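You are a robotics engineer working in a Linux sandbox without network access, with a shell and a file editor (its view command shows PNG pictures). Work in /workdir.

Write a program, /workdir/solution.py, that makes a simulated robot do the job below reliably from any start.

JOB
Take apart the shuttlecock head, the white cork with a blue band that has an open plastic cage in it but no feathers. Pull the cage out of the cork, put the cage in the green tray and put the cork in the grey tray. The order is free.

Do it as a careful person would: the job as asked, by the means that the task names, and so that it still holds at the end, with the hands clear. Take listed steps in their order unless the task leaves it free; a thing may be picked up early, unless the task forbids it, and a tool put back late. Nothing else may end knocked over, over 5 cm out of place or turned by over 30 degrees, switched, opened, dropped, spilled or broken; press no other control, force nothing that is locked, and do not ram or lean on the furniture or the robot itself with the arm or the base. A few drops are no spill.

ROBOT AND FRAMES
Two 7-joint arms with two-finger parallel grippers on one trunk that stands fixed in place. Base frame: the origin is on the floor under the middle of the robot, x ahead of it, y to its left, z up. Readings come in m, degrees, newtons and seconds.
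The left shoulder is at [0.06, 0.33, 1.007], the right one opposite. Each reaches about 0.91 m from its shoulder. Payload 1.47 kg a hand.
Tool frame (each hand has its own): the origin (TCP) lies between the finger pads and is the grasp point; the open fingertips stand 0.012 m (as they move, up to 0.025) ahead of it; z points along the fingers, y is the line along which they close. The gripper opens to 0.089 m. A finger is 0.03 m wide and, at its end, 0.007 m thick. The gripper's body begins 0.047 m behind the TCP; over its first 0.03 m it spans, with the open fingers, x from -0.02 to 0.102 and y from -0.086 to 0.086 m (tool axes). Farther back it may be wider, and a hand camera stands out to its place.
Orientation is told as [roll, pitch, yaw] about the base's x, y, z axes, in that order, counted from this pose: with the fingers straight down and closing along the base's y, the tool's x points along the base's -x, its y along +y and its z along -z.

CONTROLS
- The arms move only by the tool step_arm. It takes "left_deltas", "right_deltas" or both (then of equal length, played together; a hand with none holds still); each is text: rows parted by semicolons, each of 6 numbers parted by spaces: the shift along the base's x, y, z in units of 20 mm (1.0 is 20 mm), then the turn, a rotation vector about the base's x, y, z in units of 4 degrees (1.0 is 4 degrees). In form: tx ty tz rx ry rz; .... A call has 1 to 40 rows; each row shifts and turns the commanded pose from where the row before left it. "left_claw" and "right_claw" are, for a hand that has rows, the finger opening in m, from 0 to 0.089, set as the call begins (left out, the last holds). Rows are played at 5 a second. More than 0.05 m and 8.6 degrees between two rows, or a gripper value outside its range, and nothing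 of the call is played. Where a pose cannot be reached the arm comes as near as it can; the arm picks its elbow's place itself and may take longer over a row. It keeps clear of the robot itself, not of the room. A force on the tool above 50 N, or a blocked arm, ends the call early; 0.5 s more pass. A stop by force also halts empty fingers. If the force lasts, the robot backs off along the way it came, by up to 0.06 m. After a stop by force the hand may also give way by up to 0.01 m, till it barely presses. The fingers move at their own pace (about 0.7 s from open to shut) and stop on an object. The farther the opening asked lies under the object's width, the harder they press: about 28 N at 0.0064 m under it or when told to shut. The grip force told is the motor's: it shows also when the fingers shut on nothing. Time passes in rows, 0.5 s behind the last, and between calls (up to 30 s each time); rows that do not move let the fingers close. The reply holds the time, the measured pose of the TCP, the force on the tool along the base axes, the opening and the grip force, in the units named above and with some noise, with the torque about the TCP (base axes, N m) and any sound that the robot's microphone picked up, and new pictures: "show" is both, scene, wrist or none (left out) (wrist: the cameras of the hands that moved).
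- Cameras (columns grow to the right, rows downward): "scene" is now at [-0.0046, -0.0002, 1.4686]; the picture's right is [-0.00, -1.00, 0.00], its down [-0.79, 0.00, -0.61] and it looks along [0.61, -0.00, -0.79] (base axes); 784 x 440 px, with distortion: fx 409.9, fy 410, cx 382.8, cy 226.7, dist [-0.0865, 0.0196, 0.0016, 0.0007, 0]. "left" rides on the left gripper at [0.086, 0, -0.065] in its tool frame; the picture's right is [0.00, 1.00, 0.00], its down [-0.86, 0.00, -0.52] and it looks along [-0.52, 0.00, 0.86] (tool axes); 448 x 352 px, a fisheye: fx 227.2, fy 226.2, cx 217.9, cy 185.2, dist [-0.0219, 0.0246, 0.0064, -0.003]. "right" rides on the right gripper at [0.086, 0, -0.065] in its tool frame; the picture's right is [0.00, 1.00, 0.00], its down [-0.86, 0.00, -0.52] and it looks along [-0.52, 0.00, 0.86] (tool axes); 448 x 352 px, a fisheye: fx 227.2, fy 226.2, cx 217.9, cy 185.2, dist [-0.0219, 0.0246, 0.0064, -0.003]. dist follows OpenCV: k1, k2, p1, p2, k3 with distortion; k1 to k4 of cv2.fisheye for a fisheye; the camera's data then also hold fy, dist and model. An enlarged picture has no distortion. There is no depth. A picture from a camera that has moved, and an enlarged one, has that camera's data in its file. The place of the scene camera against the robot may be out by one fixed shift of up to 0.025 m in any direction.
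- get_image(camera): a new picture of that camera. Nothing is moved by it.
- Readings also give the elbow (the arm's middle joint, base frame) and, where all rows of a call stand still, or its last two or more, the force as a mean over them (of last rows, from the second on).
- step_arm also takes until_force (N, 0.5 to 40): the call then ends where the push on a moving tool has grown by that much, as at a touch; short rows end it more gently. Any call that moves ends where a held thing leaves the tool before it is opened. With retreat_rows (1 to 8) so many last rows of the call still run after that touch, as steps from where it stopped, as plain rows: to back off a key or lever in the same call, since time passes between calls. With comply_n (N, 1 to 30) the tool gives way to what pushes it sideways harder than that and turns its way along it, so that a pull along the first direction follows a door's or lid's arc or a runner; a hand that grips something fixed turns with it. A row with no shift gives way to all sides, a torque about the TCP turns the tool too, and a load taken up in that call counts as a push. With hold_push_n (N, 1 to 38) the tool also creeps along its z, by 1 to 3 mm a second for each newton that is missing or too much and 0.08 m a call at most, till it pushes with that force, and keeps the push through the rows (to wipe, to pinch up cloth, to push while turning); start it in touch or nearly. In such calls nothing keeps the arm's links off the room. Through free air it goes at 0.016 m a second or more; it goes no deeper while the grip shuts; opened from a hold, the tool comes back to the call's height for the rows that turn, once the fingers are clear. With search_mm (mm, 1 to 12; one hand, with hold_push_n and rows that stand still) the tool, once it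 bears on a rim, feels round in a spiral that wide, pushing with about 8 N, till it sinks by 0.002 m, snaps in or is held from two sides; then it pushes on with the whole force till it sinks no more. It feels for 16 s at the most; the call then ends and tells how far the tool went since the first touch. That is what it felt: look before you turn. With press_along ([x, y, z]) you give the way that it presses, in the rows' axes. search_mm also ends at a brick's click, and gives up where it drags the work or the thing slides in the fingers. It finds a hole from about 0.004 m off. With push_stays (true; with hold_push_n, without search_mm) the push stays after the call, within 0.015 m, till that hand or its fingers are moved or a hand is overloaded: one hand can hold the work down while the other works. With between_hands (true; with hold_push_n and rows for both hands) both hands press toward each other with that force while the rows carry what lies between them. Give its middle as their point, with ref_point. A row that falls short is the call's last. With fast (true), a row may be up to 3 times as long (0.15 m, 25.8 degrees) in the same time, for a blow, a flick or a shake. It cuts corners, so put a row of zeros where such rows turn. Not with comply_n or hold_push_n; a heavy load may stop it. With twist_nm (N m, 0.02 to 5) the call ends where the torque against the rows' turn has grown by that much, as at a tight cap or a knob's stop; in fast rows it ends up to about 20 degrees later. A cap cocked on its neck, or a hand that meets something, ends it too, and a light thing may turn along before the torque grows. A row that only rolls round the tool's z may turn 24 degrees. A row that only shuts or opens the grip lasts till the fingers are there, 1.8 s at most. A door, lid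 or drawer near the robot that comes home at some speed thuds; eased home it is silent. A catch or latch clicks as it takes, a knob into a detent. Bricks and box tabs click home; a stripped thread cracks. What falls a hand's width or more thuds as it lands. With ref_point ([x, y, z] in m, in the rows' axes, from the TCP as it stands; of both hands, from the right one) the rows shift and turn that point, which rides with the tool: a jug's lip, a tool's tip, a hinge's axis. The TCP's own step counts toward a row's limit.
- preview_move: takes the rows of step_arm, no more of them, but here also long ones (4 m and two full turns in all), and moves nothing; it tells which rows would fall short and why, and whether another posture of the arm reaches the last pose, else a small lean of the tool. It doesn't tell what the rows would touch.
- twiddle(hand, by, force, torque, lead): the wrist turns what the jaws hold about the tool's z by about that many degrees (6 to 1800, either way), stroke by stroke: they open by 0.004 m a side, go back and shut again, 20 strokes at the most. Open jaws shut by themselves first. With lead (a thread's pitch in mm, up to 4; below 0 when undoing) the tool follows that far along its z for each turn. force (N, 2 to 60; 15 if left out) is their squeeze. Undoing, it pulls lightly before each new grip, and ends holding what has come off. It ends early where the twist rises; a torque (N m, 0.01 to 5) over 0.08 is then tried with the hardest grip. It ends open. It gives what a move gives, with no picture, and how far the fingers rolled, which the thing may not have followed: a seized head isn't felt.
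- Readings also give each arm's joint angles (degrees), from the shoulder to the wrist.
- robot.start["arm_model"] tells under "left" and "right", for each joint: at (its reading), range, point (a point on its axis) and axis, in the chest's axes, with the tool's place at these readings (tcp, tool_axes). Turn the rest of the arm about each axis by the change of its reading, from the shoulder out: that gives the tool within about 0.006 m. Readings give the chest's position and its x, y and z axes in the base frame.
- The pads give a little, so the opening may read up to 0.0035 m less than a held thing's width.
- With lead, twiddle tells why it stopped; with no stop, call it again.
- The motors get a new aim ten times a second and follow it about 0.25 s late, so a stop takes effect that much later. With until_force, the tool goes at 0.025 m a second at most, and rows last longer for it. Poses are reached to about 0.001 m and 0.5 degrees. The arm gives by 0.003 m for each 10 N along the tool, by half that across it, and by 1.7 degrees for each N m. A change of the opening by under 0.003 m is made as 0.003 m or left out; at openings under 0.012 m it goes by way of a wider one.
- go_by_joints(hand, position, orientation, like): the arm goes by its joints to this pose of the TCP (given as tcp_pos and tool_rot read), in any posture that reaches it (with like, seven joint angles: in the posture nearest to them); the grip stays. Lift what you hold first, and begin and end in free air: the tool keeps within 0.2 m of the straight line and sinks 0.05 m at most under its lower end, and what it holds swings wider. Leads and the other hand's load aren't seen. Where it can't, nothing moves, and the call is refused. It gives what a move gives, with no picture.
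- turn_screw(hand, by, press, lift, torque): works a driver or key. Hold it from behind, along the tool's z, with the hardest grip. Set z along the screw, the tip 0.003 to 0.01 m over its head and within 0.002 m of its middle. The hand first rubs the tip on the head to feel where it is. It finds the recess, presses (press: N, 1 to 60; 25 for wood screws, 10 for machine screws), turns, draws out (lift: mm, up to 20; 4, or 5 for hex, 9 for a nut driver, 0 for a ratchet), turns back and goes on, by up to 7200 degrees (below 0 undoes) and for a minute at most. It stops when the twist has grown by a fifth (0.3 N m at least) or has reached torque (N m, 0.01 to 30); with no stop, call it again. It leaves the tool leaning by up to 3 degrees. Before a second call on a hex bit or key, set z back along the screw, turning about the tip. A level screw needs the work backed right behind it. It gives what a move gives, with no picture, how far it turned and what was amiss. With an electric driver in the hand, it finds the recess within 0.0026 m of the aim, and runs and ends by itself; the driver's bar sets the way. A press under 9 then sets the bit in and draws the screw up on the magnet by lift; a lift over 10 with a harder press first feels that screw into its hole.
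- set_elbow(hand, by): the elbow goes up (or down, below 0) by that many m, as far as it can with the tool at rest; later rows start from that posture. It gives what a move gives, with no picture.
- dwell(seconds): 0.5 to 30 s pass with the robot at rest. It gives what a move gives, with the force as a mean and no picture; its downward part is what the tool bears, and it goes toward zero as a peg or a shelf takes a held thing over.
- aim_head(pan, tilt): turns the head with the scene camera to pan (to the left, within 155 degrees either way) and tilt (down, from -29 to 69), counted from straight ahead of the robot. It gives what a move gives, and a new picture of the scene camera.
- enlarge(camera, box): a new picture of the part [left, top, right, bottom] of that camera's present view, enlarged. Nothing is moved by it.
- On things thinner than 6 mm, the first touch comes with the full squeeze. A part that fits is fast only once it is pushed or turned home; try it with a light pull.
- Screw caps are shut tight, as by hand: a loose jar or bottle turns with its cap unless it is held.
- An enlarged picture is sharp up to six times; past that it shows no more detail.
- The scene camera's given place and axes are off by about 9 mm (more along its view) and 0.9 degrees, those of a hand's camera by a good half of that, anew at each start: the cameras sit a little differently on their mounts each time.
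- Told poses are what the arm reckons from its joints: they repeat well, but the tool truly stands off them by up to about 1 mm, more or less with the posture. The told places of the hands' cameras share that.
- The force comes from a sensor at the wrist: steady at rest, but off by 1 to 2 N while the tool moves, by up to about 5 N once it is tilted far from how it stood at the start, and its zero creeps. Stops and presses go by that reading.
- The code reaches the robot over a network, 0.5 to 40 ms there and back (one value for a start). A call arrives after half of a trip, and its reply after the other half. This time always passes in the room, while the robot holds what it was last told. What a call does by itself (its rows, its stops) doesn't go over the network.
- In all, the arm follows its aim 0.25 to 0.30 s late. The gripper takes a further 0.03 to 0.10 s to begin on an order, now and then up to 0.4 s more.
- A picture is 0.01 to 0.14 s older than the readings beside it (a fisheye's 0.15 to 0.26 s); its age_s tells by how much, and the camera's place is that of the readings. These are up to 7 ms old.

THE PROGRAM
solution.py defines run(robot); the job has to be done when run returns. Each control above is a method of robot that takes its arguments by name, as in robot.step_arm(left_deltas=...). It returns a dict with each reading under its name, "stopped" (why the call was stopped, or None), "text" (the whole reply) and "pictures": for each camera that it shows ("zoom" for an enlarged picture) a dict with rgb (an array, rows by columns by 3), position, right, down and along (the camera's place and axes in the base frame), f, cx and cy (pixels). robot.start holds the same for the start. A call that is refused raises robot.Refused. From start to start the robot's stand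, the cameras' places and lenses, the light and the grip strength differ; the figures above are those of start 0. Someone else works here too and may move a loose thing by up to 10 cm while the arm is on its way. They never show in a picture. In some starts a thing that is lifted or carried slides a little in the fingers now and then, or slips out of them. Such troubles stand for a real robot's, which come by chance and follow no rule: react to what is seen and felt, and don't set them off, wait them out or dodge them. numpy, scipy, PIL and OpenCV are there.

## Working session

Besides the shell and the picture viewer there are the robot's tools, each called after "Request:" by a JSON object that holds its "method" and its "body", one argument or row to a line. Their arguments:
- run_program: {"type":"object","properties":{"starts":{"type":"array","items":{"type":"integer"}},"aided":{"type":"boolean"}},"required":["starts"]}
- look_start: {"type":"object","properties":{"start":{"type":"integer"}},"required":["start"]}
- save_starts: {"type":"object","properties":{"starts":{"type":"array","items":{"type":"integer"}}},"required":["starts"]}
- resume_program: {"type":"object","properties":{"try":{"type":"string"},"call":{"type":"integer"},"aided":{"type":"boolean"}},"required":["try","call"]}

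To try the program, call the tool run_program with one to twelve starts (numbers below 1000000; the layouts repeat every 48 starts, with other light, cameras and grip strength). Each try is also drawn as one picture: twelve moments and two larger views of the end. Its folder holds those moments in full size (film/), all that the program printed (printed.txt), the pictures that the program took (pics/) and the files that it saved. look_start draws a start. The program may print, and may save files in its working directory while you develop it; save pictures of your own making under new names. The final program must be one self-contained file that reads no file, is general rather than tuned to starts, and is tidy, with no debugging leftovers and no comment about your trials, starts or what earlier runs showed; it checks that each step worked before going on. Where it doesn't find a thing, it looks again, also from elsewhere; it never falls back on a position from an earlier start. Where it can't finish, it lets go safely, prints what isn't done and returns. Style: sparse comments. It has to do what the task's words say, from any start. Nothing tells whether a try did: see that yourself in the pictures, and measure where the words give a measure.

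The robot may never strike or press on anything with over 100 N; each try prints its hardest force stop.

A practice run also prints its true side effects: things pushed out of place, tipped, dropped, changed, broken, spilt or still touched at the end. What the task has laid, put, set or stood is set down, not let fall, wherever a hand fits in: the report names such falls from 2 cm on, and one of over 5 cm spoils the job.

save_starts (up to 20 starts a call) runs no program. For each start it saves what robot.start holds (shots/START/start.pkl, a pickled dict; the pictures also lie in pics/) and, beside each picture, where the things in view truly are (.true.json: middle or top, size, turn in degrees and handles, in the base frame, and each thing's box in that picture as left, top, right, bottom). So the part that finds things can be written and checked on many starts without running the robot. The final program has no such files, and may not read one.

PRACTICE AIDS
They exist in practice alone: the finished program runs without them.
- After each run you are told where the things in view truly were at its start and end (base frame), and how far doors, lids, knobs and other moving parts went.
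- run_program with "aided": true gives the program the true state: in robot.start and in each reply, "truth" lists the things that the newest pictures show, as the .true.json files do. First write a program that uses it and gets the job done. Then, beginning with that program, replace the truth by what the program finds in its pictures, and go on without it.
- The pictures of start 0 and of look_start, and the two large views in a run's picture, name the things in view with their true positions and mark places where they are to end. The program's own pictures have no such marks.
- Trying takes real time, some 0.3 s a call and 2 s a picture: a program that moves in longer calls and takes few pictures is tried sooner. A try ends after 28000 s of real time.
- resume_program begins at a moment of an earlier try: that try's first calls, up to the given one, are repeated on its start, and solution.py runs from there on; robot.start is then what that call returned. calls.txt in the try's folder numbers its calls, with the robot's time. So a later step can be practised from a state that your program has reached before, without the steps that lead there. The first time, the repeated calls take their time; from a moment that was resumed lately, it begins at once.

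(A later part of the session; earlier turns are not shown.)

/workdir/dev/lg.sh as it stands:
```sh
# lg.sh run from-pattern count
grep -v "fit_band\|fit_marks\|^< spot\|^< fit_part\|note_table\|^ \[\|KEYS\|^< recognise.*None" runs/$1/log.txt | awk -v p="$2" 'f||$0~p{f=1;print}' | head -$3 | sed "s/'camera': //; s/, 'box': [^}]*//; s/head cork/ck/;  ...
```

Request:
{"method": "run_program", "body": {
  "starts": [200,201,202,203,204,205,206,207,208,209,210,211]
}}

```text
start 200: the program ran to its end; ended at 129 s after 72 calls; force stops 0; side effects: none; picture: runs/016_start200/film.png
truly, at the start (base frame, m): head cork middle [0.773, 0.011, 0.763], turned 84.0 degrees; stalk frame middle [0.776, 0.037, 0.766], turned 84.0 degrees; frames tray middle [0.62, 0.18, 0.767], turned -90.0 degrees; corks tray middle [0.64, -0.2, 0.765], turned -90.0 degrees; stalk frame middle [0.625, 0.225, 0.774], turned -90.0 degrees; feather middle [0.667, 0.33, 0.761], turned -140.0 degrees; feather middle [0.66, 0.333, 0.752], turned -170.0 degrees; feather middle [0.677, 0.331, 0.762], turned -145.0 degrees; feather middle [0.641, 0.375, 0.761], turned -122.0 degrees; feather middle [0.662, 0.35, 0.752], turned -172.0 degrees; blue-banded cork middle [0.622, -0.161, 0.765], turned 70.0 degrees; feather middle [0.669, 0.364, 0.768], turned 175.0 degrees; feather middle [0.647, 0.376, 0.753], turned -168.0 degrees; feather middle [0.677, 0.349, 0.76], turned 165.0 degrees; blue-banded cork middle [0.649, -0.229, 0.765], turned -40.0 degrees; blue-banded cork middle [0.653, -0.196, 0.765], turned -55.0 degrees
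truly, at the end (base frame, m): head cork middle [0.615, -0.223, 0.767], turned 1.0 degrees; stalk frame middle [0.608, 0.138, 0.769], turned -143.0 degrees; frames tray middle [0.62, 0.18, 0.767], turned -90.0 degrees; corks tray middle [0.64, -0.2, 0.765], turned -90.0 degrees; feather middle [0.657, 0.4, 0.762], turned 153.0 degrees; feather middle [0.652, 0.441, 0.752], turned 178.0 degrees; feather middle [0.65, 0.425, 0.752], turned 167.0 degrees; feather middle [0.669, 0.382, 0.767], turned 157.0 degrees; feather middle [0.675, 0.404, 0.761], turned 178.0 degrees; feather middle [0.644, 0.396, 0.752], turned -174.0 degrees; feather middle [0.669, 0.364, 0.768], turned 175.0 degrees; feather middle [0.641, 0.375, 0.761], turned -122.0 degrees; feather middle [0.647, 0.376, 0.753], turned -168.0 degrees; feather middle [0.708, 0.441, 0.753], turned 142.0 degrees; feather middle [0.677, 0.349, 0.76], turned 165.0 degrees; feather middle [0.662, 0.35, 0.752], turned -172.0 degrees
Done.

start 201: the program ran to its end; ended at 130 s after 71 calls; force stops 0; side effects: none; picture: runs/016_start201/film.png
truly, at the start (base frame, m): head cork middle [0.773, 0.061, 0.763], turned 84.0 degrees; stalk frame middle [0.776, 0.087, 0.766], turned 84.0 degrees; frames tray middle [0.62, 0.23, 0.767], turned -90.0 degrees; corks tray middle [0.64, -0.15, 0.765], turned -90.0 degrees; blue-banded cork middle [0.622, -0.111, 0.765], turned 70.0 degrees; blue-banded cork middle [0.653, -0.146, 0.765], turned -55.0 degrees; blue-banded cork middle [0.657, -0.113, 0.765], turned -70.0 degrees; blue-banded cork middle [0.649, -0.179, 0.765], turned -40.0 degrees; stalk frame middle [0.625, 0.275, 0.774], turned -90.0 degrees; clear tape roll middle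 [0.777, -0.102, 0.757], turned -90.0 degrees; feather middle [0.667, 0.38, 0.761], turned -140.0 degrees; feather middle [0.66, 0.383, 0.752], turned -170.0 degrees; feather middle [0.677, 0.381, 0.762], turned -145.0 degrees; feather middle [0.641, 0.425, 0.761], turned -122.0 degrees
truly, at the end (base frame, m): head cork middle [0.614, -0.175, 0.766], turned 0.0 degrees; stalk frame middle [0.618, 0.191, 0.769], turned -167.0 degrees; frames tray middle [0.62, 0.23, 0.767], turned -90.0 degrees; corks tray middle [0.64, -0.15, 0.765], turned -90.0 degrees; feather middle [0.669, 0.432, 0.767], turned 157.0 degrees; feather middle [0.669, 0.414, 0.768], turned 175.0 degrees; feather middle [0.657, 0.45, 0.762], turned 153.0 degrees; feather middle [0.641, 0.425, 0.761], turned -122.0 degrees; feather middle [0.644, 0.446, 0.752], turned -174.0 degrees; feather middle [0.693, 0.415, 0.769], turned -175.0 degrees; feather middle [0.65, 0.475, 0.752], turned 167.0 degrees; feather middle [0.652, 0.491, 0.752], turned 178.0 degrees; feather middle [0.683, 0.476, 0.755], turned 176.0 degrees; feather middle [0.677, 0.399, 0.76], turned 165.0 degrees; feather middle [0.662, 0.4, 0.752], turned -172.0 degrees; feather middle [0.698, 0.412, 0.76], turned -170.0 degrees
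Done.

start 202: the program ran to its end; ended at 127 s after 70 calls; force stops 0; side effects: none; picture: runs/016_start202/film.png
truly, at the start (base frame, m): head cork middle [0.773, -0.039, 0.763], turned 84.0 degrees; stalk frame middle [0.776, -0.013, 0.766], turned 84.0 degrees; frames tray middle [0.62, 0.13, 0.767], turned -90.0 degrees; corks tray middle [0.64, -0.25, 0.765], turned -90.0 degrees; stalk frame middle [0.625, 0.175, 0.774], turned -90.0 degrees; feather middle [0.667, 0.28, 0.761], turned -140.0 degrees; feather middle [0.66, 0.283, 0.752], turned -170.0 degrees; feather middle [0.641, 0.325, 0.761], turned -122.0 degrees; blue-banded cork middle [0.622, -0.211, 0.765], turned 70.0 degrees; feather middle [0.662, 0.3, 0.752], turned -172.0 degrees; feather middle [0.647, 0.326, 0.753], turned -168.0 degrees; feather middle [0.669, 0.314, 0.768], turned 175.0 degrees; feather middle [0.677, 0.299, 0.76], turned 165.0 degrees; feather middle [0.673, 0.305, 0.762], turned 126.0 degrees; feather middle [0.644, 0.346, 0.752], turned -174.0 degrees; feather middle [0.669, 0.332, 0.767], turned 157.0 degrees
truly, at the end (base frame, m): head cork middle [0.615, -0.275, 0.766], turned 0.0 degrees; stalk frame middle [0.606, 0.095, 0.769], turned -95.0 degrees; frames tray middle [0.62, 0.13, 0.767], turned -90.0 degrees; corks tray middle [0.64, -0.25, 0.765], turned -90.0 degrees; feather middle [0.652, 0.391, 0.752], turned 178.0 degrees; feather middle [0.65, 0.375, 0.752], turned 167.0 degrees; feather middle [0.657, 0.35, 0.762], turned 153.0 degrees; feather middle [0.669, 0.332, 0.767], turned 157.0 degrees; feather middle [0.644, 0.346, 0.752], turned -174.0 degrees; feather middle [0.669, 0.314, 0.768], turned 175.0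 degrees; feather middle [0.647, 0.326, 0.753], turned -168.0 degrees; feather middle [0.641, 0.325, 0.761], turned -122.0 degrees; feather middle [0.693, 0.315, 0.769], turned -175.0 degrees; feather middle [0.673, 0.305, 0.762], turned 126.0 degrees; feather middle [0.698, 0.312, 0.76], turned -170.0 degrees; feather middle [0.677, 0.299, 0.76], turned 165.0 degrees
Done.

start 203: the program ran to its end; ended at 130 s after 69 calls; force stops 0; side effects: none; picture: runs/016_start203/film.png
truly, at the start (base frame, m): head cork middle [0.723, 0.011, 0.763], turned 84.0 degrees; stalk frame middle [0.726, 0.037, 0.766], turned 84.0 degrees; frames tray middle [0.57, 0.18, 0.767], turned -90.0 degrees; corks tray middle [0.59, -0.2, 0.765], turned -90.0 degrees; stalk frame middle [0.575, 0.225, 0.774], turned -90.0 degrees; blue-banded cork middle [0.572, -0.161, 0.765], turned 70.0 degrees; blue-banded cork middle [0.603, -0.196, 0.765], turned -55.0 degrees; blue-banded cork middle [0.599, -0.229, 0.765], turned -40.0 degrees; feather middle [0.617, 0.33, 0.761], turned -140.0 degrees; blue-banded cork middle [0.607, -0.163, 0.765], turned -70.0 degrees; feather middle [0.61, 0.333, 0.752], turned -170.0 degrees; feather middle [0.627, 0.331, 0.762], turned -145.0 degrees; feather middle [0.591, 0.375, 0.761], turned -122.0 degrees; feather middle [0.612, 0.35, 0.752], turned -172.0 degrees; feather middle [0.619, 0.364, 0.768], turned 175.0 degrees; feather middle [0.627, 0.349, 0.76], turned 165.0 degrees
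truly, at the end (base frame, m): head cork middle [0.565, -0.224, 0.766], turned -2.0 degrees; stalk frame middle [0.567, 0.146, 0.769], turned -156.0 degrees; frames tray middle [0.57, 0.18, 0.767], turned -90.0 degrees; corks tray middle [0.59, -0.2, 0.765], turned -90.0 degrees; feather middle [0.628, 0.423, 0.759], turned 120.0 degrees; feather middle [0.607, 0.4, 0.762], turned 153.0 degrees; feather middle [0.619, 0.382, 0.767], turned 157.0 degrees; feather middle [0.634, 0.393, 0.764], turned -154.0 degrees; feather middle [0.633, 0.426, 0.755], turned 176.0 degrees; feather middle [0.625, 0.404, 0.761], turned 178.0 degrees; feather middle [0.602, 0.441, 0.752], turned 178.0 degrees; feather middle [0.6, 0.425, 0.752], turned 167.0 degrees; feather middle [0.654, 0.429, 0.754], turned 136.0 degrees; feather middle [0.619, 0.364, 0.768], turned 175.0 degrees; feather middle [0.658, 0.441, 0.753], turned 142.0 degrees; feather middle [0.645, 0.368, 0.764], turned 152.0 degrees
Done.

start 204: the program ran to its end; ended at 127 s after 68 calls; force stops 0; side effects: none; picture: runs/016_start204/film.png
truly, at the start (base frame, m): head cork middle [0.823, 0.011, 0.763], turned 84.0 degrees; stalk frame middle [0.826, 0.037, 0.766], turned 84.0 degrees; frames tray middle [0.67, 0.18, 0.767], turned -90.0 degrees; corks tray middle [0.69, -0.2, 0.765], turned -90.0 degrees; stalk frame middle [0.675, 0.225, 0.774], turned -90.0 degrees; feather middle [0.717, 0.33, 0.761], turned -140.0 degrees; feather middle [0.71, 0.333, 0.752], turned -170.0 degrees; feather middle [0.691, 0.375, 0.761], turned -122.0 degrees; feather middle [0.719, 0.364, 0.768], turned 175.0 degrees; blue-banded cork middle [0.672, -0.161, 0.765], turned 70.0 degrees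; feather middle [0.727, 0.349, 0.76], turned 165.0 degrees; feather middle [0.694, 0.396, 0.752], turned -174.0 degrees; feather middle [0.719, 0.382, 0.767], turned 157.0 degrees
truly, at the end (base frame, m): head cork middle [0.665, -0.202, 0.766], turned -3.0 degrees; stalk frame middle [0.656, 0.143, 0.769], turned -101.0 degrees; frames tray middle [0.67, 0.18, 0.767], turned -90.0 degrees; corks tray middle [0.69, -0.2, 0.765], turned -90.0 degrees; feather middle [0.702, 0.441, 0.752], turned 178.0 degrees; feather middle [0.7, 0.425, 0.752], turned 167.0 degrees; feather middle [0.707, 0.4, 0.762], turned 153.0 degrees; feather middle [0.694, 0.396, 0.752], turned -174.0 degrees; feather middle [0.719, 0.382, 0.767], turned 157.0 degrees; feather middle [0.691, 0.375, 0.761], turned -122.0 degrees; feather middle [0.725, 0.404, 0.761], turned 178.0 degrees; feather middle [0.697, 0.376, 0.753], turned -168.0 degrees; feather middle [0.719, 0.364, 0.768], turned 175.0 degrees; feather middle [0.733, 0.426, 0.755], turned 176.0 degrees; feather middle [0.743, 0.365, 0.769], turned -175.0 degrees; feather middle [0.712, 0.35, 0.752], turned -172.0 degrees
Done.

start 205: the program ran to its end; ended at 132 s after 72 calls; force stops 0; side effects: none; picture: runs/016_start205/film.png
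truly, at the start (base frame, m): head cork middle [0.773, 0.011, 0.763], turned 84.0 degrees; stalk frame middle [0.776, 0.037, 0.766], turned 84.0 degrees; frames tray middle [0.62, 0.18, 0.767], turned -90.0 degrees; corks tray middle [0.64, -0.2, 0.765], turned -90.0 degrees; stalk frame middle [0.625, 0.225, 0.774], turned -90.0 degrees; blue-banded cork middle [0.622, -0.161, 0.765], turned 70.0 degrees; feather middle [0.667, 0.33, 0.761], turned -140.0 degrees; feather middle [0.66, 0.333, 0.752], turned -170.0 degrees; feather middle [0.641, 0.375, 0.761], turned -122.0 degrees; feather middle [0.677, 0.331, 0.762], turned -145.0 degrees; feather middle [0.662, 0.35, 0.752], turned -172.0 degrees; feather middle [0.669, 0.364, 0.768], turned 175.0 degrees; feather middle [0.647, 0.376, 0.753], turned -168.0 degrees; feather middle [0.677, 0.349, 0.76], turned 165.0 degrees; blue-banded cork middle [0.657, -0.163, 0.765], turned -70.0 degrees; blue-banded cork middle [0.653, -0.196, 0.765], turned -55.0 degrees
truly, at the end (base frame, m): head cork middle [0.615, -0.225, 0.767], turned 2.0 degrees; stalk frame middle [0.606, 0.148, 0.769], turned -59.0 degrees; frames tray middle [0.62, 0.18, 0.767], turned -90.0 degrees; corks tray middle [0.64, -0.2, 0.765], turned -90.0 degrees; feather middle [0.657, 0.4, 0.762], turned 153.0 degrees; feather middle [0.652, 0.441, 0.752], turned 178.0 degrees; feather middle [0.65, 0.425, 0.752], turned 167.0 degrees; feather middle [0.669, 0.382, 0.767], turned 157.0 degrees; feather middle [0.678, 0.423, 0.759], turned 120.0 degrees; feather middle [0.679, 0.433, 0.758], turned 122.0 degrees; feather middle [0.675, 0.404, 0.761], turned 178.0 degrees; feather middle [0.644, 0.396, 0.752], turned -174.0 degrees; feather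 middle [0.683, 0.426, 0.755], turned 176.0 degrees; feather middle [0.684, 0.393, 0.764], turned -154.0 degrees; feather middle [0.683, 0.41, 0.757], turned 142.0 degrees; feather middle [0.669, 0.364, 0.768], turned 175.0 degrees
Done.

start 206: the program ran to its end; ended at 126 s after 67 calls; force stops 0; side effects: none; picture: runs/016_start206/film.png
truly, at the start (base frame, m): head cork middle [0.773, 0.061, 0.763], turned 84.0 degrees; stalk frame middle [0.776, 0.087, 0.766], turned 84.0 degrees; frames tray middle [0.62, 0.23, 0.767], turned -90.0 degrees; corks tray middle [0.64, -0.15, 0.765], turned -90.0 degrees; stalk frame middle [0.625, 0.275, 0.774], turned -90.0 degrees; feather middle [0.667, 0.38, 0.761], turned -140.0 degrees; feather middle [0.66, 0.383, 0.752], turned -170.0 degrees; feather middle [0.677, 0.381, 0.762], turned -145.0 degrees; feather middle [0.641, 0.425, 0.761], turned -122.0 degrees; blue-banded cork middle [0.622, -0.111, 0.765], turned 70.0 degrees; feather middle [0.662, 0.4, 0.752], turned -172.0 degrees; feather middle [0.669, 0.414, 0.768], turned 175.0 degrees; feather middle [0.647, 0.426, 0.753], turned -168.0 degrees; feather middle [0.677, 0.399, 0.76], turned 165.0 degrees; blue-banded cork middle [0.649, -0.179, 0.765], turned -40.0 degrees; blue-banded cork middle [0.653, -0.146, 0.765], turned -55.0 degrees
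truly, at the end (base frame, m): head cork middle [0.615, -0.173, 0.766], turned 0.0 degrees; stalk frame middle [0.611, 0.192, 0.769], turned -152.0 degrees; frames tray middle [0.62, 0.23, 0.767], turned -90.0 degrees; corks tray middle [0.64, -0.15, 0.765], turned -90.0 degrees; feather middle [0.669, 0.432, 0.767], turned 157.0 degrees; feather middle [0.657, 0.45, 0.762], turned 153.0 degrees; feather middle [0.669, 0.414, 0.768], turned 175.0 degrees; feather middle [0.641, 0.425, 0.761], turned -122.0 degrees; feather middle [0.644, 0.446, 0.752], turned -174.0 degrees; feather middle [0.647, 0.426, 0.753], turned -168.0 degrees; feather middle [0.675, 0.454, 0.761], turned 178.0 degrees; feather middle [0.65, 0.475, 0.752], turned 167.0 degrees; feather middle [0.652, 0.491, 0.752], turned 178.0 degrees; feather middle [0.683, 0.476, 0.755], turned 176.0 degrees; feather middle [0.677, 0.399, 0.76], turned 165.0 degrees; feather middle [0.662, 0.4, 0.752], turned -172.0 degrees
Done.

start 207: the program ran to its end; ended at 129 s after 69 calls; force stops 0; side effects: none; picture: runs/016_start207/film.png
truly, at the start (base frame, m): head cork middle [0.773, -0.039, 0.763], turned 84.0 degrees; stalk frame middle [0.776, -0.013, 0.766], turned 84.0 degrees; frames tray middle [0.62, 0.13, 0.767], turned -90.0 degrees; corks tray middle [0.64, -0.25, 0.765], turned -90.0 degrees; blue-banded cork middle [0.622, -0.211, 0.765], turned 70.0 degrees; stalk frame middle [0.625, 0.175, 0.774], turned -90.0 degrees; blue-banded cork middle [0.653, -0.246, 0.765], turned -55.0 degrees; blue-banded cork middle [0.657, -0.213, 0.765], turned -70.0 degrees; blue-banded cork middle [0.649, -0.279, 0.765], turned -40.0 degrees; feather middle [0.641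, 0.325, 0.761], turned -122.0 degrees; feather middle [0.667, 0.28, 0.761], turned -140.0 degrees; feather middle [0.66, 0.283, 0.752], turned -170.0 degrees; feather middle [0.662, 0.3, 0.752], turned -172.0 degrees; feather middle [0.669, 0.314, 0.768], turned 175.0 degrees; feather middle [0.677, 0.281, 0.762], turned -145.0 degrees; feather middle [0.644, 0.346, 0.752], turned -174.0 degrees
truly, at the end (base frame, m): head cork middle [0.616, -0.275, 0.767], turned 3.0 degrees; stalk frame middle [0.606, 0.094, 0.769], turned -72.0 degrees; frames tray middle [0.62, 0.13, 0.767], turned -90.0 degrees; corks tray middle [0.64, -0.25, 0.765], turned -90.0 degrees; feather middle [0.652, 0.391, 0.752], turned 178.0 degrees; feather middle [0.65, 0.375, 0.752], turned 167.0 degrees; feather middle [0.657, 0.35, 0.762], turned 153.0 degrees; feather middle [0.683, 0.376, 0.755], turned 176.0 degrees; feather middle [0.675, 0.354, 0.761], turned 178.0 degrees; feather middle [0.669, 0.332, 0.767], turned 157.0 degrees; feather middle [0.644, 0.346, 0.752], turned -174.0 degrees; feather middle [0.669, 0.314, 0.768], turned 175.0 degrees; feather middle [0.641, 0.325, 0.761], turned -122.0 degrees; feather middle [0.677, 0.299, 0.76], turned 165.0 degrees; feather middle [0.706, 0.316, 0.755], turned 163.0 degrees; feather middle [0.662, 0.3, 0.752], turned -172.0 degrees
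Done.

start 208: the program ran to its end; ended at 125 s after 68 calls; force stops 0; side effects: none; picture: runs/016_start208/film.png
truly, at the start (base frame, m): head cork middle [0.723, 0.011, 0.763], turned 84.0 degrees; stalk frame middle [0.726, 0.037, 0.766], turned 84.0 degrees; frames tray middle [0.57, 0.18, 0.767], turned -90.0 degrees; corks tray middle [0.59, -0.2, 0.765], turned -90.0 degrees; stalk frame middle [0.575, 0.225, 0.774], turned -90.0 degrees; blue-banded cork middle [0.572, -0.161, 0.765], turned 70.0 degrees; blue-banded cork middle [0.607, -0.163, 0.765], turned -70.0 degrees; blue-banded cork middle [0.603, -0.196, 0.765], turned -55.0 degrees; feather middle [0.616, 0.33, 0.761], turned -140.0 degrees; blue-banded cork middle [0.599, -0.229, 0.765], turned -40.0 degrees; feather middle [0.609, 0.333, 0.752], turned -170.0 degrees; feather middle [0.626, 0.331, 0.762], turned -145.0 degrees; feather middle [0.59, 0.375, 0.761], turned -122.0 degrees; feather middle [0.612, 0.35, 0.752], turned -172.0 degrees; feather middle [0.619, 0.364, 0.768], turned 175.0 degrees; feather middle [0.627, 0.349, 0.76], turned 165.0 degrees
truly, at the end (base frame, m): head cork middle [0.565, -0.222, 0.767], turned 3.0 degrees; stalk frame middle [0.559, 0.146, 0.769], turned -78.0 degrees; frames tray middle [0.57, 0.18, 0.767], turned -90.0 degrees; corks tray middle [0.59, -0.2, 0.765], turned -90.0 degrees; feather middle [0.606, 0.4, 0.762], turned 153.0 degrees; feather middle [0.633, 0.426, 0.755], turned 176.0 degrees; feather middle [0.619, 0.382, 0.767], turned 157.0 degrees; feather middle [0.625, 0.404, 0.761], turned 178.0 degrees; feather middle [0.602, 0.441, 0.752], turned 178.0 degrees; feather middle [0.6, 0.425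, 0.752], turned 167.0 degrees; feather middle [0.658, 0.441, 0.753], turned 142.0 degrees; feather middle [0.619, 0.364, 0.768], turned 175.0 degrees; feather middle [0.643, 0.365, 0.769], turned -175.0 degrees; feather middle [0.594, 0.396, 0.752], turned -174.0 degrees; feather middle [0.623, 0.355, 0.762], turned 126.0 degrees; feather middle [0.59, 0.375, 0.761], turned -122.0 degrees
Done.

start 209: the program ran to its end; ended at 131 s after 70 calls; force stops 0; side effects: none; picture: runs/016_start209/film.png
truly, at the start (base frame, m): head cork middle [0.823, 0.011, 0.763], turned 84.0 degrees; stalk frame middle [0.826, 0.037, 0.766], turned 84.0 degrees; frames tray middle [0.67, 0.18, 0.767], turned -90.0 degrees; corks tray middle [0.69, -0.2, 0.765], turned -90.0 degrees; stalk frame middle [0.675, 0.225, 0.774], turned -90.0 degrees; blue-banded cork middle [0.672, -0.161, 0.765], turned 70.0 degrees; blue-banded cork middle [0.703, -0.196, 0.765], turned -55.0 degrees; blue-banded cork middle [0.699, -0.229, 0.765], turned -40.0 degrees; blue-banded cork middle [0.707, -0.163, 0.765], turned -70.0 degrees; feather middle [0.691, 0.375, 0.761], turned -122.0 degrees; feather middle [0.71, 0.333, 0.752], turned -170.0 degrees; feather middle [0.717, 0.33, 0.761], turned -140.0 degrees; feather middle [0.697, 0.376, 0.753], turned -168.0 degrees; feather middle [0.719, 0.364, 0.768], turned 175.0 degrees; feather middle [0.694, 0.396, 0.752], turned -174.0 degrees; feather middle [0.727, 0.349, 0.76], turned 165.0 degrees
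truly, at the end (base frame, m): head cork middle [0.665, -0.207, 0.766], turned 7.0 degrees; stalk frame middle [0.659, 0.145, 0.769], turned -107.0 degrees; frames tray middle [0.67, 0.18, 0.767], turned -90.0 degrees; corks tray middle [0.69, -0.2, 0.765], turned -90.0 degrees; feather middle [0.702, 0.441, 0.752], turned 178.0 degrees; feather middle [0.7, 0.425, 0.752], turned 167.0 degrees; feather middle [0.707, 0.4, 0.762], turned 153.0 degrees; feather middle [0.694, 0.396, 0.752], turned -174.0 degrees; feather middle [0.719, 0.382, 0.767], turned 157.0 degrees; feather middle [0.691, 0.375, 0.761], turned -122.0 degrees; feather middle [0.697, 0.376, 0.753], turned -168.0 degrees; feather middle [0.719, 0.364, 0.768], turned 175.0 degrees; feather middle [0.733, 0.426, 0.755], turned 176.0 degrees; feather middle [0.712, 0.35, 0.752], turned -172.0 degrees; feather middle [0.727, 0.349, 0.76], turned 165.0 degrees; feather middle [0.758, 0.441, 0.753], turned 142.0 degrees
Done.

start 210: the program ran to its end; ended at 128 s after 68 calls; force stops 0; side effects: none; picture: runs/016_start210/film.png
truly, at the start (base frame, m): head cork middle [0.773, 0.011, 0.763], turned 84.0 degrees; stalk frame middle [0.776, 0.037, 0.766], turned 84.0 degrees; frames tray middle [0.62, 0.18, 0.767], turned -90.0 degrees; corks tray middle [0.64, -0.2, 0.765], turned -90.0 degrees; stalk frame middle [0.625, 0.225, 0.774], turned -90.0 degrees; blue-banded cork middle [0.622, -0.161, 0.765], turned 70.0 degrees; blue-banded cork middle [0.653, -0.196, 0.765], turned -55.0 degrees; blue-banded cork middle [0.657, -0.163, 0.765], turned -70.0 degrees; blue-banded cork middle [0.649, -0.229, 0.765], turned -40.0 degrees; feather middle [0.667, 0.33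, 0.761], turned -140.0 degrees; feather middle [0.641, 0.375, 0.761], turned -122.0 degrees; feather middle [0.66, 0.333, 0.752], turned -170.0 degrees; feather middle [0.677, 0.331, 0.762], turned -145.0 degrees; feather middle [0.662, 0.35, 0.752], turned -172.0 degrees; feather middle [0.647, 0.376, 0.753], turned -168.0 degrees; feather middle [0.669, 0.364, 0.768], turned 175.0 degrees
truly, at the end (base frame, m): head cork middle [0.615, -0.205, 0.766], turned -2.0 degrees; stalk frame middle [0.623, 0.162, 0.774], turned -131.0 degrees; frames tray middle [0.62, 0.18, 0.767], turned -90.0 degrees; corks tray middle [0.64, -0.2, 0.765], turned -90.0 degrees; feather middle [0.657, 0.4, 0.762], turned 153.0 degrees; feather middle [0.652, 0.441, 0.752], turned 178.0 degrees; feather middle [0.65, 0.425, 0.752], turned 167.0 degrees; feather middle [0.669, 0.382, 0.767], turned 157.0 degrees; feather middle [0.678, 0.423, 0.759], turned 120.0 degrees; feather middle [0.679, 0.433, 0.758], turned 122.0 degrees; feather middle [0.675, 0.404, 0.761], turned 178.0 degrees; feather middle [0.644, 0.396, 0.752], turned -174.0 degrees; feather middle [0.683, 0.426, 0.755], turned 176.0 degrees; feather middle [0.683, 0.41, 0.757], turned 142.0 degrees; feather middle [0.669, 0.364, 0.768], turned 175.0 degrees; feather middle [0.641, 0.375, 0.761], turned -122.0 degrees
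Done.

start 211: the program ran to its end; ended at 127 s after 70 calls; force stops 0; side effects: none; picture: runs/016_start211/film.png
truly, at the start (base frame, m): head cork middle [0.773, 0.061, 0.763], turned 84.0 degrees; stalk frame middle [0.776, 0.087, 0.766], turned 84.0 degrees; frames tray middle [0.62, 0.23, 0.767], turned -90.0 degrees; corks tray middle [0.64, -0.15, 0.765], turned -90.0 degrees; stalk frame middle [0.625, 0.275, 0.774], turned -90.0 degrees; blue-banded cork middle [0.622, -0.111, 0.765], turned 70.0 degrees; blue-banded cork middle [0.649, -0.179, 0.765], turned -40.0 degrees; blue-banded cork middle [0.653, -0.146, 0.765], turned -55.0 degrees; blue-banded cork middle [0.657, -0.113, 0.765], turned -70.0 degrees; feather middle [0.667, 0.38, 0.761], turned -140.0 degrees; feather middle [0.641, 0.425, 0.761], turned -122.0 degrees; feather middle [0.66, 0.383, 0.752], turned -170.0 degrees; feather middle [0.677, 0.381, 0.762], turned -145.0 degrees; feather middle [0.669, 0.414, 0.768], turned 175.0 degrees; feather middle [0.662, 0.4, 0.752], turned -172.0 degrees; feather middle [0.647, 0.426, 0.753], turned -168.0 degrees
truly, at the end (base frame, m): head cork middle [0.615, -0.174, 0.766], turned 0.0 degrees; stalk frame middle [0.608, 0.198, 0.769], turned -64.0 degrees; frames tray middle [0.621, 0.23, 0.767], turned -90.0 degrees; corks tray middle [0.64, -0.15, 0.765], turned -90.0 degrees; feather middle [0.669, 0.432, 0.767], turned 157.0 degrees; feather middle [0.669, 0.414, 0.768], turned 175.0 degrees; feather middle [0.657, 0.45, 0.762], turned 153.0 degrees; feather middle [0.641, 0.425, 0.761], turned -122.0 degrees; feather middle [0.644, 0.446, 0.752], turned -174.0 degrees; feather middle [0.647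, 0.426, 0.753], turned -168.0 degrees; feather middle [0.675, 0.454, 0.761], turned 178.0 degrees; feather middle [0.673, 0.405, 0.762], turned 126.0 degrees; feather middle [0.693, 0.415, 0.769], turned -175.0 degrees; feather middle [0.65, 0.475, 0.752], turned 167.0 degrees; feather middle [0.652, 0.491, 0.752], turned 178.0 degrees; feather middle [0.677, 0.399, 0.76], turned 165.0 degrees
Done.
```

```bash
cd /workdir && cat > dev/sumr.py <<'E'
import re,glob,sys,ast,numpy as np
for r in sorted(glob.glob(sys.argv[1])):
    L=open(r+'/log.txt').read().split('\n')
    ph='';out=[];mx={};W={'l':[],'r':[]}
    for l in L:
        if l.startswith('> ') and l.split()[1] in('prepare','pick','present','pull_apart','place'): ph=l.split()[1]+(l.split()[3][0] if l.split()[1]=='place' else '')
        m=re.match(r"  #\d+ \w+ [\d.]+ (\(.*\))",l)
        if m:
            t=ast.literal_eval(m.group(1)); f=np.linalg.norm(t[3])
            if f>2.5: out.append(f'{ph[:6]}:{f:.0f}N')
            if t[4]<0.042 and (not W[t[0]] or abs(W[t[0]][-1]-t[4]*1e3)>0.25): W[t[0]].append(round(t[4]*1e3,1))
        if l.startswith('< lower'): out.append(f'{ph} early={float(l.split()[-1])*1e3:.1f}')
        if l.startswith('< measure_load') and 'False' in l: out.append(ph+' unseen')
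        if 'heard' in l and l.startswith('  >>'): out.append(l.split()[-1])
        if l.startswith('!'): out.append(l)
    tab=[round((float(l.split()[-1])-.75)*1e3,1) for l in L if l.startswith('> note_table')]
    print(r[-3:],tab,W['l'],W['r'],*out,L[-2][:8])
E
python3 dev/sumr.py 'runs/016_*'
```

```text
200 [-1.9, -0.7, 0.2] [38.7, 38.4] [27.2, 26.4, 25.9, 34.4] pull_a:3N pop cpu 20.2
201 [-2.4, 0.4, -1.4] [38.5] [26.0, 34.0] pull_a:19N pop placel early=10.7 cpu 18.4
202 [-2.2, 0.2, -1.2] [38.4] [26.2, 34.6] pull_a:3N pop cpu 18.5
203 [-1.9, 0.8, 1.3] [38.4] [26.0, 34.0] pull_a:3N pop cpu 19.0
204 [0.6, 0.6, 1.4] [39.3, 38.7] [26.0, 34.5] pop cpu 18.3
205 [-1.6, 0.6, -1.2] [38.4] [26.0, 34.4] pull_a:3N pop cpu 20.8
206 [-2.0, 0.1, 1.7] [38.4, 38.8] [26.0, 34.3] pull_a:3N pop cpu 19.0
207 [1.2, 0.1, 0.3] [38.5] [26.5, 26.0, 34.5] presen:3N pull_a:3N pop placer unseen cpu 18.3
208 [-1.4, 1.1, 0.5] [38.9, 38.4] [26.0, 33.9] pop cpu 17.2
209 [-1.2, 0.4, 0.5] [38.5] [28.3, 27.3, 35.9] pull_a:17N pop placel early=8.5 cpu 19.2
210 [-1.7, 0.4, 0.3] [38.5] [27.3, 26.4, 34.3] pull_a:3N pop cpu 18.6
211 [-1.0, -0.3, 0.1] [38.9] [26.6, 26.3, 34.4] prepar:3N prepar:3N prepar:3N pull_a:3N pull_a:5N pull_a:5N pull_a:5N pull_a:5N pull_a:3N pull_a:21N pull_a:5N pop placel early=8.3 cpu 17.4
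```

```bash
cd /workdir && sh dev/lg.sh 016_start211 "> present" 40; echo; sh dev/lg.sh 016_start207 "> place . right" 16
```

```text
> present . right
  #29 s 47.9 ('r' [0.7681 0.0525 0.8262] [0.2 55.8 -105.7] [0.3 0.2 -0.6] 0.0263 [11 66 19 58 52 38 -97])
  #30 s 49.0 ('r' [0.768 0.0525 0.826] [0.2 55.8 -105.7] [0.2 0.4 -0.6] 0.0263 [11 66 19 58 52 38 -97])
  #31 pic12 {'right'} []
< fit_held . (head [0.771  0.0652 0.8102] [0.1068 0.9819 0.1564]) => (head [0.7722 0.0663 0.8081] [0.2055 0.9695 0.1334])
< measure_load . right => True
  #32 s 52.0 ('r' [0.6684 0.0223 0.8254] [-0.1 68.9 -93.8] [-0.5 0.6 -0.3] 0.0263 [-8 56 34 86 64 45 -127])
> pull_apart . right left
  #33 s 53.4 ('l' [0.6005 0.4493 0.9568] [-0.6 40.0 169.7] [1.0 -2.4 -0.7] 0.0699 [-18 0 6 132 54 17 -71])
  #34 s 57.0 ('l' [0.6692 0.1307 0.8459] [-0.1 69.2 90.6] [-2.4 -4.4 -0.6] 0.0699 [-13 49 16 88 65 68 -130])
  #35 pic13 {'right'} []
< fit_held . (head [0.6697 0.0405 0.8113] [-0.0061  0.9351  0.3542]) => (head [0.6697 0.0408 0.812 ] [-0.0217  0.9199  0.3916])
< measure_load . right => True
  #36 s 59.4 ('l' [0.6685 0.1109 0.843] [-0.2 66.8 91.3] [-2.1 -4.1 -1.0] 0.0699 [-10 47 16 89 65 64 -129])
  #37 s 60.5 ('l' [0.6684 0.1128 0.8432] [-0.2 66.8 91.3] [-2.3 -4.5 -0.6] 0.0699 [-10 47 16 89 65 64 -129])
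  #38 s 62.9 ('l' [0.6685 0.0895 0.8326] [-0.2 66.8 91.3] [-2.3 -4.0 -0.7] 0.0699 [-8 49 17 88 66 62 -130])
  #39 s 64.5 ('l' [0.6693 0.0903 0.8331] [-0.3 66.7 91.0] [0.4 -3.1 -0.9] 0.0389 [-8 49 17 88 66 62 -130])
  #40 s 67.8 ('l' [0.6625 0.1078 0.8431] [0.3 67.4 90.9] [1.5 -19.9 -7.9] 0.0389 [-11 47 17 90 65 65 -130])
  #41 s 69.8 ('l' [0.6674 0.1361 0.8522] [-0.7 67.1 90.8] [-2.5 -4.2 -0.9] 0.0389 [-13 46 16 90 64 67 -129])
  >> heard: pop
> serve . <green [0.6195 0.2303 0.7497] -0.2 n=1>
> place . left <green [0.6195 0.2303 0.7497] -0.2 n=1>
> inspect . <green [0.6195 0.2303 0.7497] -0.2 n=1> 0.0780
  #42 s 73.9 ('l' [0.6088 0.2306 0.8457] [-0.3 -0.1 179.7] [0.4 -0.3 0.3] 0.0389 [34 27 -27 105 15 52 0])
  #43 pic14 {'left'} []
< fit <green [0.62   0.2295 0.7503] 0.2 n=1> . [0.6195 0.2303 0.7496] 25 0.0030 => True
< placing_pose . left <green [0.62   0.2295 0.7503] 0.2 n=1> => ([0.6156 0.2012 0.8022] 50.9799 21.6830)
  #44 s 78.2 ('l' [0.6156 0.2013 0.8454] [0.1 21.8 -129.1] [0.5 -0.3 0.1] 0.0389 [64 33 -50 112 6 38 67])
  #45 s 80.7 ('l' [0.6156 0.2016 0.8139] [0.1 21.8 -129.2] [0.9 -0.1 0.6] 0.0389 [62 36 -47 113 8 34 67])
  #46 s 82.5 ('l' [0.6158 0.2018 0.8105] [0.1 21.8 -129.2] [0.7 0.1 0.7] 0.0389 [61 37 -46 112 9 34 67])
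  >> stopped in row 6 (left hand): the force on the tool changed by as much as was asked; the commanded pose now lies on the row's line as far along as the tool got
  #47 dwell 83.7
< lower . left ([0.6156 0.2012 0.8022] 50.9799 21.6830) => 0.0083
  #48 s 85.0 ('l' [0.6159 0.2017 0.8105] [0.1 21.8 -129.2] [0.4 -0.1 0.0] 0.0462 [61 37 -46 112 9 34 67])
  #49 s 87.6 ('l' [0.6159 0.201 0.8553] [-0.2 21.5 -128.8] [1.0 -0.3 -0.1] 0.0462 [64 32 -50 111 6 40 67])
  #50 s 88.8 ('l' [0.6158 0.2011 0.8553] [-0.2 21.5 -128.8] [0.9 -0.4 0.0] 0.0462 [64 32 -50 111 6 40 67])
  #51 s 90.1 ('l' [0.6158 0.201 0.8553] [-0.2 21.5 -128.8] [0.8 -0.4 0.2] 0.0696 [64 32 -50 111 6 40 67])
> inspect . <green [0.62   0.2295 0.7503] 0.2 n=1> 0.1300
  #52 s 92.7 ('l' [0.6095 0.2293 0.8793] [-0.3 0.0 -179.9] [-0.1 -0.3 0.1] 0.0696 [36 25 -30 103 14 56 1])
  #53 pic15 {'left'} []

> place . right <grey [ 0.6399 -0.2509  0.7512] -0.1 n=4>
> inspect . <grey [ 0.6399 -0.2509  0.7512] -0.1 n=4> 0.0780
  #53 s 98.9 ('r' [0.6293 -0.2507 0.8361] [0.0 0.1 179.8] [-0.1 -0.2 -0.7] 0.026 [28 30 -24 101 15 52 -2])
  #54 pic16 {'right'} []
< fit <grey [ 0.6393 -0.2503  0.7506] -0.3 n=4> . [ 0.6399 -0.2509  0.7505] 25 0.0030 => True
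  #55 pic17 {'right'} []
< measure_load . right => False
< placing_pose . right <grey [ 0.6393 -0.2503  0.7506] -0.3 n=4> => ([ 0.6181 -0.2744  0.7925] 1.8685 24.4793)
  #56 s 104.0 ('r' [0.6174 -0.2745 0.8313] [0.0 24.6 -178.2] [0.2 0.4 -0.3] 0.026 [28 19 -20 129 19 9 -10])
  #57 s 105.2 ('r' [0.6185 -0.2745 0.8302] [0.0 24.6 -178.2] [0.3 -0.1 -0.1] 0.026 [28 19 -20 129 19 9 -10])
  #58 s 107.6 ('r' [0.6184 -0.2746 0.8044] [0.0 24.6 -178.2] [0.8 0.4 -0.1] 0.026 [24 23 -15 129 22 5 -13])
  #59 s 110.3 ('r' [0.6184 -0.2742 0.7928] [0.0 24.6 -178.2] [-0.1 0.3 -0.1] 0.026 [22 24 -13 128 24 4 -14])
  #60 s 111.7 ('r' [0.6184 -0.2743 0.7929] [0.0 24.6 -178.2] [-0.2 0.0 -0.2] 0.0345 [22 24 -13 128 24 4 -14])
  #61 s 114.5 ('r' [0.6177 -0.2742 0.8404] [0.0 24.6 -178.2] [-0.1 0.1 -0.2] 0.0345 [29 18 -22 129 18 10 -8])
  #62 s 115.6 ('r' [0.6178 -0.2743 0.8403] [0.0 24.6 -178.2] [-0.2 0.3 0.0] 0.0345 [29 18 -22 129 18 10 -8])
  #63 s 117.2 ('r' [0.6178 -0.2743 0.8403] [0.0 24.6 -178.2] [-0.1 0.2 -0.1] 0.0705 [29 18 -22 129 18 10 -8])
```

```bash
cd /workdir && python3 dev/sumr.py 'runs/00[89]_*' | cut -c1-170; python3 dev/sumr.py 'runs/015_*' | cut -c1-250; ls runs/016_start211/pics runs/016_start210/pics runs/016_start201/pics| tr '\n' ' '; grep -A4 "> place . left" runs/016_start2{01,09,10,11}/log.txt | grep pic | cut -c1-80; cat dev/mont.py
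```

```text
101 [-2.4, 0.6, -1.0] [38.4] [25.9, 33.9] prepar:3N prepar:3N prepar:3N pull_a:3N pull_a:4N pull_a:4N pull_a:4N pull_a:4N pull_a:4N pull_a:4N pop placel:4N placer:3N plac
102 [1.5, 1.2, 1.4] [38.7] [25.9, 33.9, 34.4] pop cpu 12.1
103 [-2.5, 1.3, 0.2, -0.3] [38.4, 38.7] [25.9, 33.9] pick:3N pull_a:4N pull_a:16N pull_a:19N pop placel early=8.2 cpu 14.2
104 [-1.4, 0.3, 0.8, 0.1] [38.8, 38.4] [26.0, 34.0] pull_a:3N pull_a:3N pop cpu 16.0
105 [-0.2, 0.5, -0.1, 0.3] [38.8, 38.4] [25.8, 34.0] pop cpu 16.5
106 [-1.4, 0.4, 1.0] [38.9, 38.3] [25.9, 34.0] pop cpu 13.3
107 [-1.8, 2.2, 0.3] [38.8] [25.9, 33.9] pull_a:3N pull_a:3N pull_a:18N pop placel early=7.3 placer:3N cpu 14.2
108 [-1.9, 0.3, -0.7, 1.2] [39.2] [26.6, 26.3, 25.9, 33.8] pick:3N pop cpu 15.9
109 [-4.3, 0.3, -1.5, -1.2] [38.4] [26.0, 34.4] prepar:5N prepar:5N prepar:5N pick:3N pick:4N pick:3N pick:3N pick:3N pick:3N pull_a:3N pull_a:3N pop placer:4N placer:4N 
110 [-2.8, -0.4, -0.3, 0.7] [38.9, 38.5] [25.9, 34.0] pop placer unseen cpu 16.0
111 [0.6, 0.4, -1.8] [38.7, 38.4] [25.9, 33.9] pop cpu 13.6
112 [-1.2, 0.2, 0.0] [38.4] [26.0, 34.0] pop placer:3N cpu 13.7
113 [1.8, 2.0, 1.5, -0.5] [38.5, 38.8, 38.5] [25.9, 33.9] pop cpu 15.5
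114 [-2.4, 1.3, 0.4, 0.3] [38.7] [26.0, 34.1] pick:3N pop cpu 16.3
115 [1.6, 1.0, 0.0, 0.4] [38.9, 38.3, 38.9] [26.1, 34.0] prepar:3N prepar:3N prepar:3N pick:4N pick:4N pick:4N pick:3N pick:3N pick:3N pull_a:3N pull_a:4N pull_a:4N pull_
107 [-2.2, 1.3, -0.5] [38.5, 38.8] [26.9, 25.9, 34.3] ! SETBACK in pick the head is no longer where it was seen ! SETBACK in take the head is no longer where it was seen presen:3N pull_a:18N pop placel early=8.4 cpu 24.7
108 [-2.8, 0.2, -1.3] [38.5] [28.4, 26.6, 34.6] ! SETBACK in pick the head is no longer where it was seen ! SETBACK in take the head is no longer where it was seen pull_a:17N pop cpu 25.4
109 [-4.4, 0.6, -3.0, -3.3] [38.4] [26.0, 34.0] prepar:5N prepar:5N prepar:5N presen:3N pop placer:3N placer:3N placer:3N placer:3N placer:3N placer:4N placer:4N placer:3N placer:5N placer:5N cpu 23.1
runs/016_start201/pics: 000_left.json 000_left.png 000_right.json 000_right.png 000_scene.json 000_scene.png 006_scene.json 006_scene.png 007_zoom.json 007_zoom.png 008_zoom.json 008_zoom.png 009_zoom.json 009_zoom.png 010_zoom.json 010_zoom.png 011_zoom.json 011_zoom.png 012_zoom.json 012_zoom.png 015_zoom.json 015_zoom.png 017_zoom.json 017_zoom.png 020_zoom.json 020_zoom.png 024_zoom.json 024_zoom.png 025_zoom.json 025_zoom.png 026_zoom.json 026_zoom.png 030_zoom.json 030_zoom.png 039_zoom.json 039_zoom.png 044_zoom.json 044_zoom.png 055_zoom.json 055_zoom.png 068_zoom.json 068_zoom.png 071_zoom.json 071_zoom.png 072_zoom.json 072_zoom.png 085_zoom.json 085_zoom.png  runs/016_start210/pics: 000_left.json 000_left.png 000_right.json 000_right.png 000_scene.json 000_scene.png 006_scene.json 006_scene.png 007_zoom.json 007_zoom.png 008_zoom.json 008_zoom.png 009_zoom.json 009_zoom.png 010_zoom.json 010_zoom.png 011_zoom.json 011_zoom.png 012_zoom.json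 012_zoom.png 015_zoom.json 015_zoom.png 017_zoom.json 017_zoom.png 021_zoom.json 021_zoom.png 022_zoom.json 022_zoom.png 023_zoom.json 023_zoom.png 027_zoom.json 027_zoom.png 037_zoom.json 037_zoom.png 042_zoom.json 042_zoom.png 052_zoom.json 052_zoom.png 064_zoom.json 064_zoom.png 066_zoom.json 066_zoom.png 067_zoom.json 067_zoom.png 080_zoom.json 080_zoom.png  runs/016_start211/pics: 000_left.json 000_left.png 000_right.json 000_right.png 000_scene.json 000_scene.png 006_scene.json 006_scene.png 007_zoom.json 007_zoom.png 008_zoom.json 008_zoom.png 009_zoom.json 009_zoom.png 010_zoom.json 010_zoom.png 011_zoom.json 011_zoom.png 012_zoom.json 012_zoom.png 015_zoom.json 015_zoom.png 017_zoom.json 017_zoom.png 021_zoom.json 021_zoom.png 022_zoom.json 022_zoom.png 023_zoom.json 023_zoom.png 027_zoom.json 027_zoom.png 037_zoom.json 037_zoom.png 042_zoom.json 042_zoom.png 053_zoom.json 053_zoom.png 066_zoom.json 066_zoom.png 069_zoom.json 069_zoom.png 070_zoom.json 070_zoom.png 083_zoom.json 083_zoom.png runs/016_start201/log.txt-  #44 pic15 {'camera': 'left', 'box': [74, 25, 372, 32
runs/016_start209/log.txt-  #43 pic14 {'camera': 'left', 'box': [74, 18, 372, 31
runs/016_start210/log.txt-  #42 pic14 {'camera': 'left', 'box': [63, 24, 365, 32
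runs/016_start211/log.txt-  #43 pic14 {'camera': 'left', 'box': [65, 15, 375, 32
import sys,glob
from PIL import Image,ImageDraw
# usage: mont.py cols w h files...
c,w,h=map(int,sys.argv[1:4]); fs=sys.argv[4:]
W=Image.new('RGB',(w*c,h*((len(fs)+c-1)//c)))
for i,f in enumerate(fs):
    im=Image.open(f).convert('RGB'); k=min(w/im.width,h/im.height); im=im.resize((int(im.width*k),int(im.height*k)),Image.LANCZOS)
    ImageDraw.Draw(im).text((2,2),'/'.join(f.split('/')[-3::2]),fill=(255,255,0))
    W.paste(im,(w*(i%c),h*(i//c)))
W.save('/workdir/pics/m.png')
```

```bash
cd /workdir && python3 - <<'E'
from PIL import Image
fs=['runs/016_start201/pics/055_zoom.png','runs/016_start211/pics/053_zoom.png','runs/016_start210/pics/052_zoom.png']
W=Image.new('RGB',(1350,450))
for i,f in enumerate(fs):
    im=Image.open(f); w,h=im.size
    W.paste(im.crop((int(w*.25),int(h*.15),int(w*.75),int(h*.75))).resize((450,450),Image.LANCZOS),(450*i,0))
W.save('pics/m.png')
E
sh dev/lg.sh 015_start107 "> pull_apart" 20
```

```text
> pull_apart . right left
  #42 s 68.1 ('l' [0.6 0.4496 0.9567] [-0.4 40.0 169.5] [0.5 0.3 0.1] 0.07 [-19 0 6 131 54 18 -71])
  #43 s 71.6 ('l' [0.618 0.0767 0.8551] [-0.9 63.2 88.9] [0.2 0.1 0.4] 0.07 [-10 38 20 102 66 58 -130])
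  #44 pic17 {'right'} [('ck' [0.618 -0.013 0.812] 64) ('cg' [0.618 0.011 0.824] 64) ('stalk frame' [0.575 0.225 0.774] 180)]
< fit_held . (head [ 0.6185 -0.0104  0.8115] [0.0043 0.893  0.45  ]) => (head [ 0.6184 -0.0108  0.8119] [-0.0004  0.9011  0.4336])
< measure_load . right => True
  #45 s 74.0 ('l' [0.618 0.0589 0.8456] [-0.9 64.1 88.9] [0.1 0.2 0.4] 0.07 [-9 40 21 101 67 56 -131])
  #46 s 76.4 ('l' [0.6177 0.0366 0.8353] [-0.9 64.1 88.9] [0.3 0.4 0.4] 0.07 [-7 42 22 100 68 54 -132])
  #47 s 78.0 ('l' [0.6178 0.0367 0.8353] [-0.9 64.1 88.9] [0.7 0.4 0.5] 0.0385 [-7 42 22 100 68 54 -132])
  #48 s 81.3 ('l' [0.6117 0.0543 0.8465] [0.9 64.6 90.0] [1.3 -15.8 -8.8] 0.0385 [-9 40 22 101 67 57 -131])
  #49 s 83.5 ('l' [0.6181 0.0818 0.8571] [-0.7 64.4 89.4] [0.3 0.1 0.3] 0.0388 [-11 38 21 102 66 59 -131])
  >> heard: pop
> serve . <green [0.5695 0.1809 0.7513] 0.4 n=1>
> place . left <green [0.5695 0.1809 0.7513] 0.4 n=1>
> inspect . <green [0.5695 0.1809 0.7513] 0.4 n=1> 0.0780
  #50 s 87.7 ('l' [0.6305 0.165 0.8461] [-0.2 -0.1 179.8] [0.3 0.0 0.2] 0.0388 [38 34 -26 94 17 56 5])
  #51 pic18 {'left'} [('ck' [0.618 -0.012 0.812] 64) ('cg' [0.63 0.166 0.808] 5) ('stalk frame' [0.575 0.225 0.774] 180)]
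< fit <green [0.6411 0.165  0.7513] 0.4 n=1> . [0.6411 0.165  0.7495] 25 0.0000 => False
  #52 s 92.3 ('l' [0.611 0.3856 0.8575] [-0.2 -0.1 179.8] [0.5 0.0 0.2] 0.0388 [23 26 -32 105 17 53 -17])
  #53 pic19 {'scene'} [('ck' [0.618 -0.012 0.812] 64) ('cg' [0.611 0.387 0.82] 5)]
```

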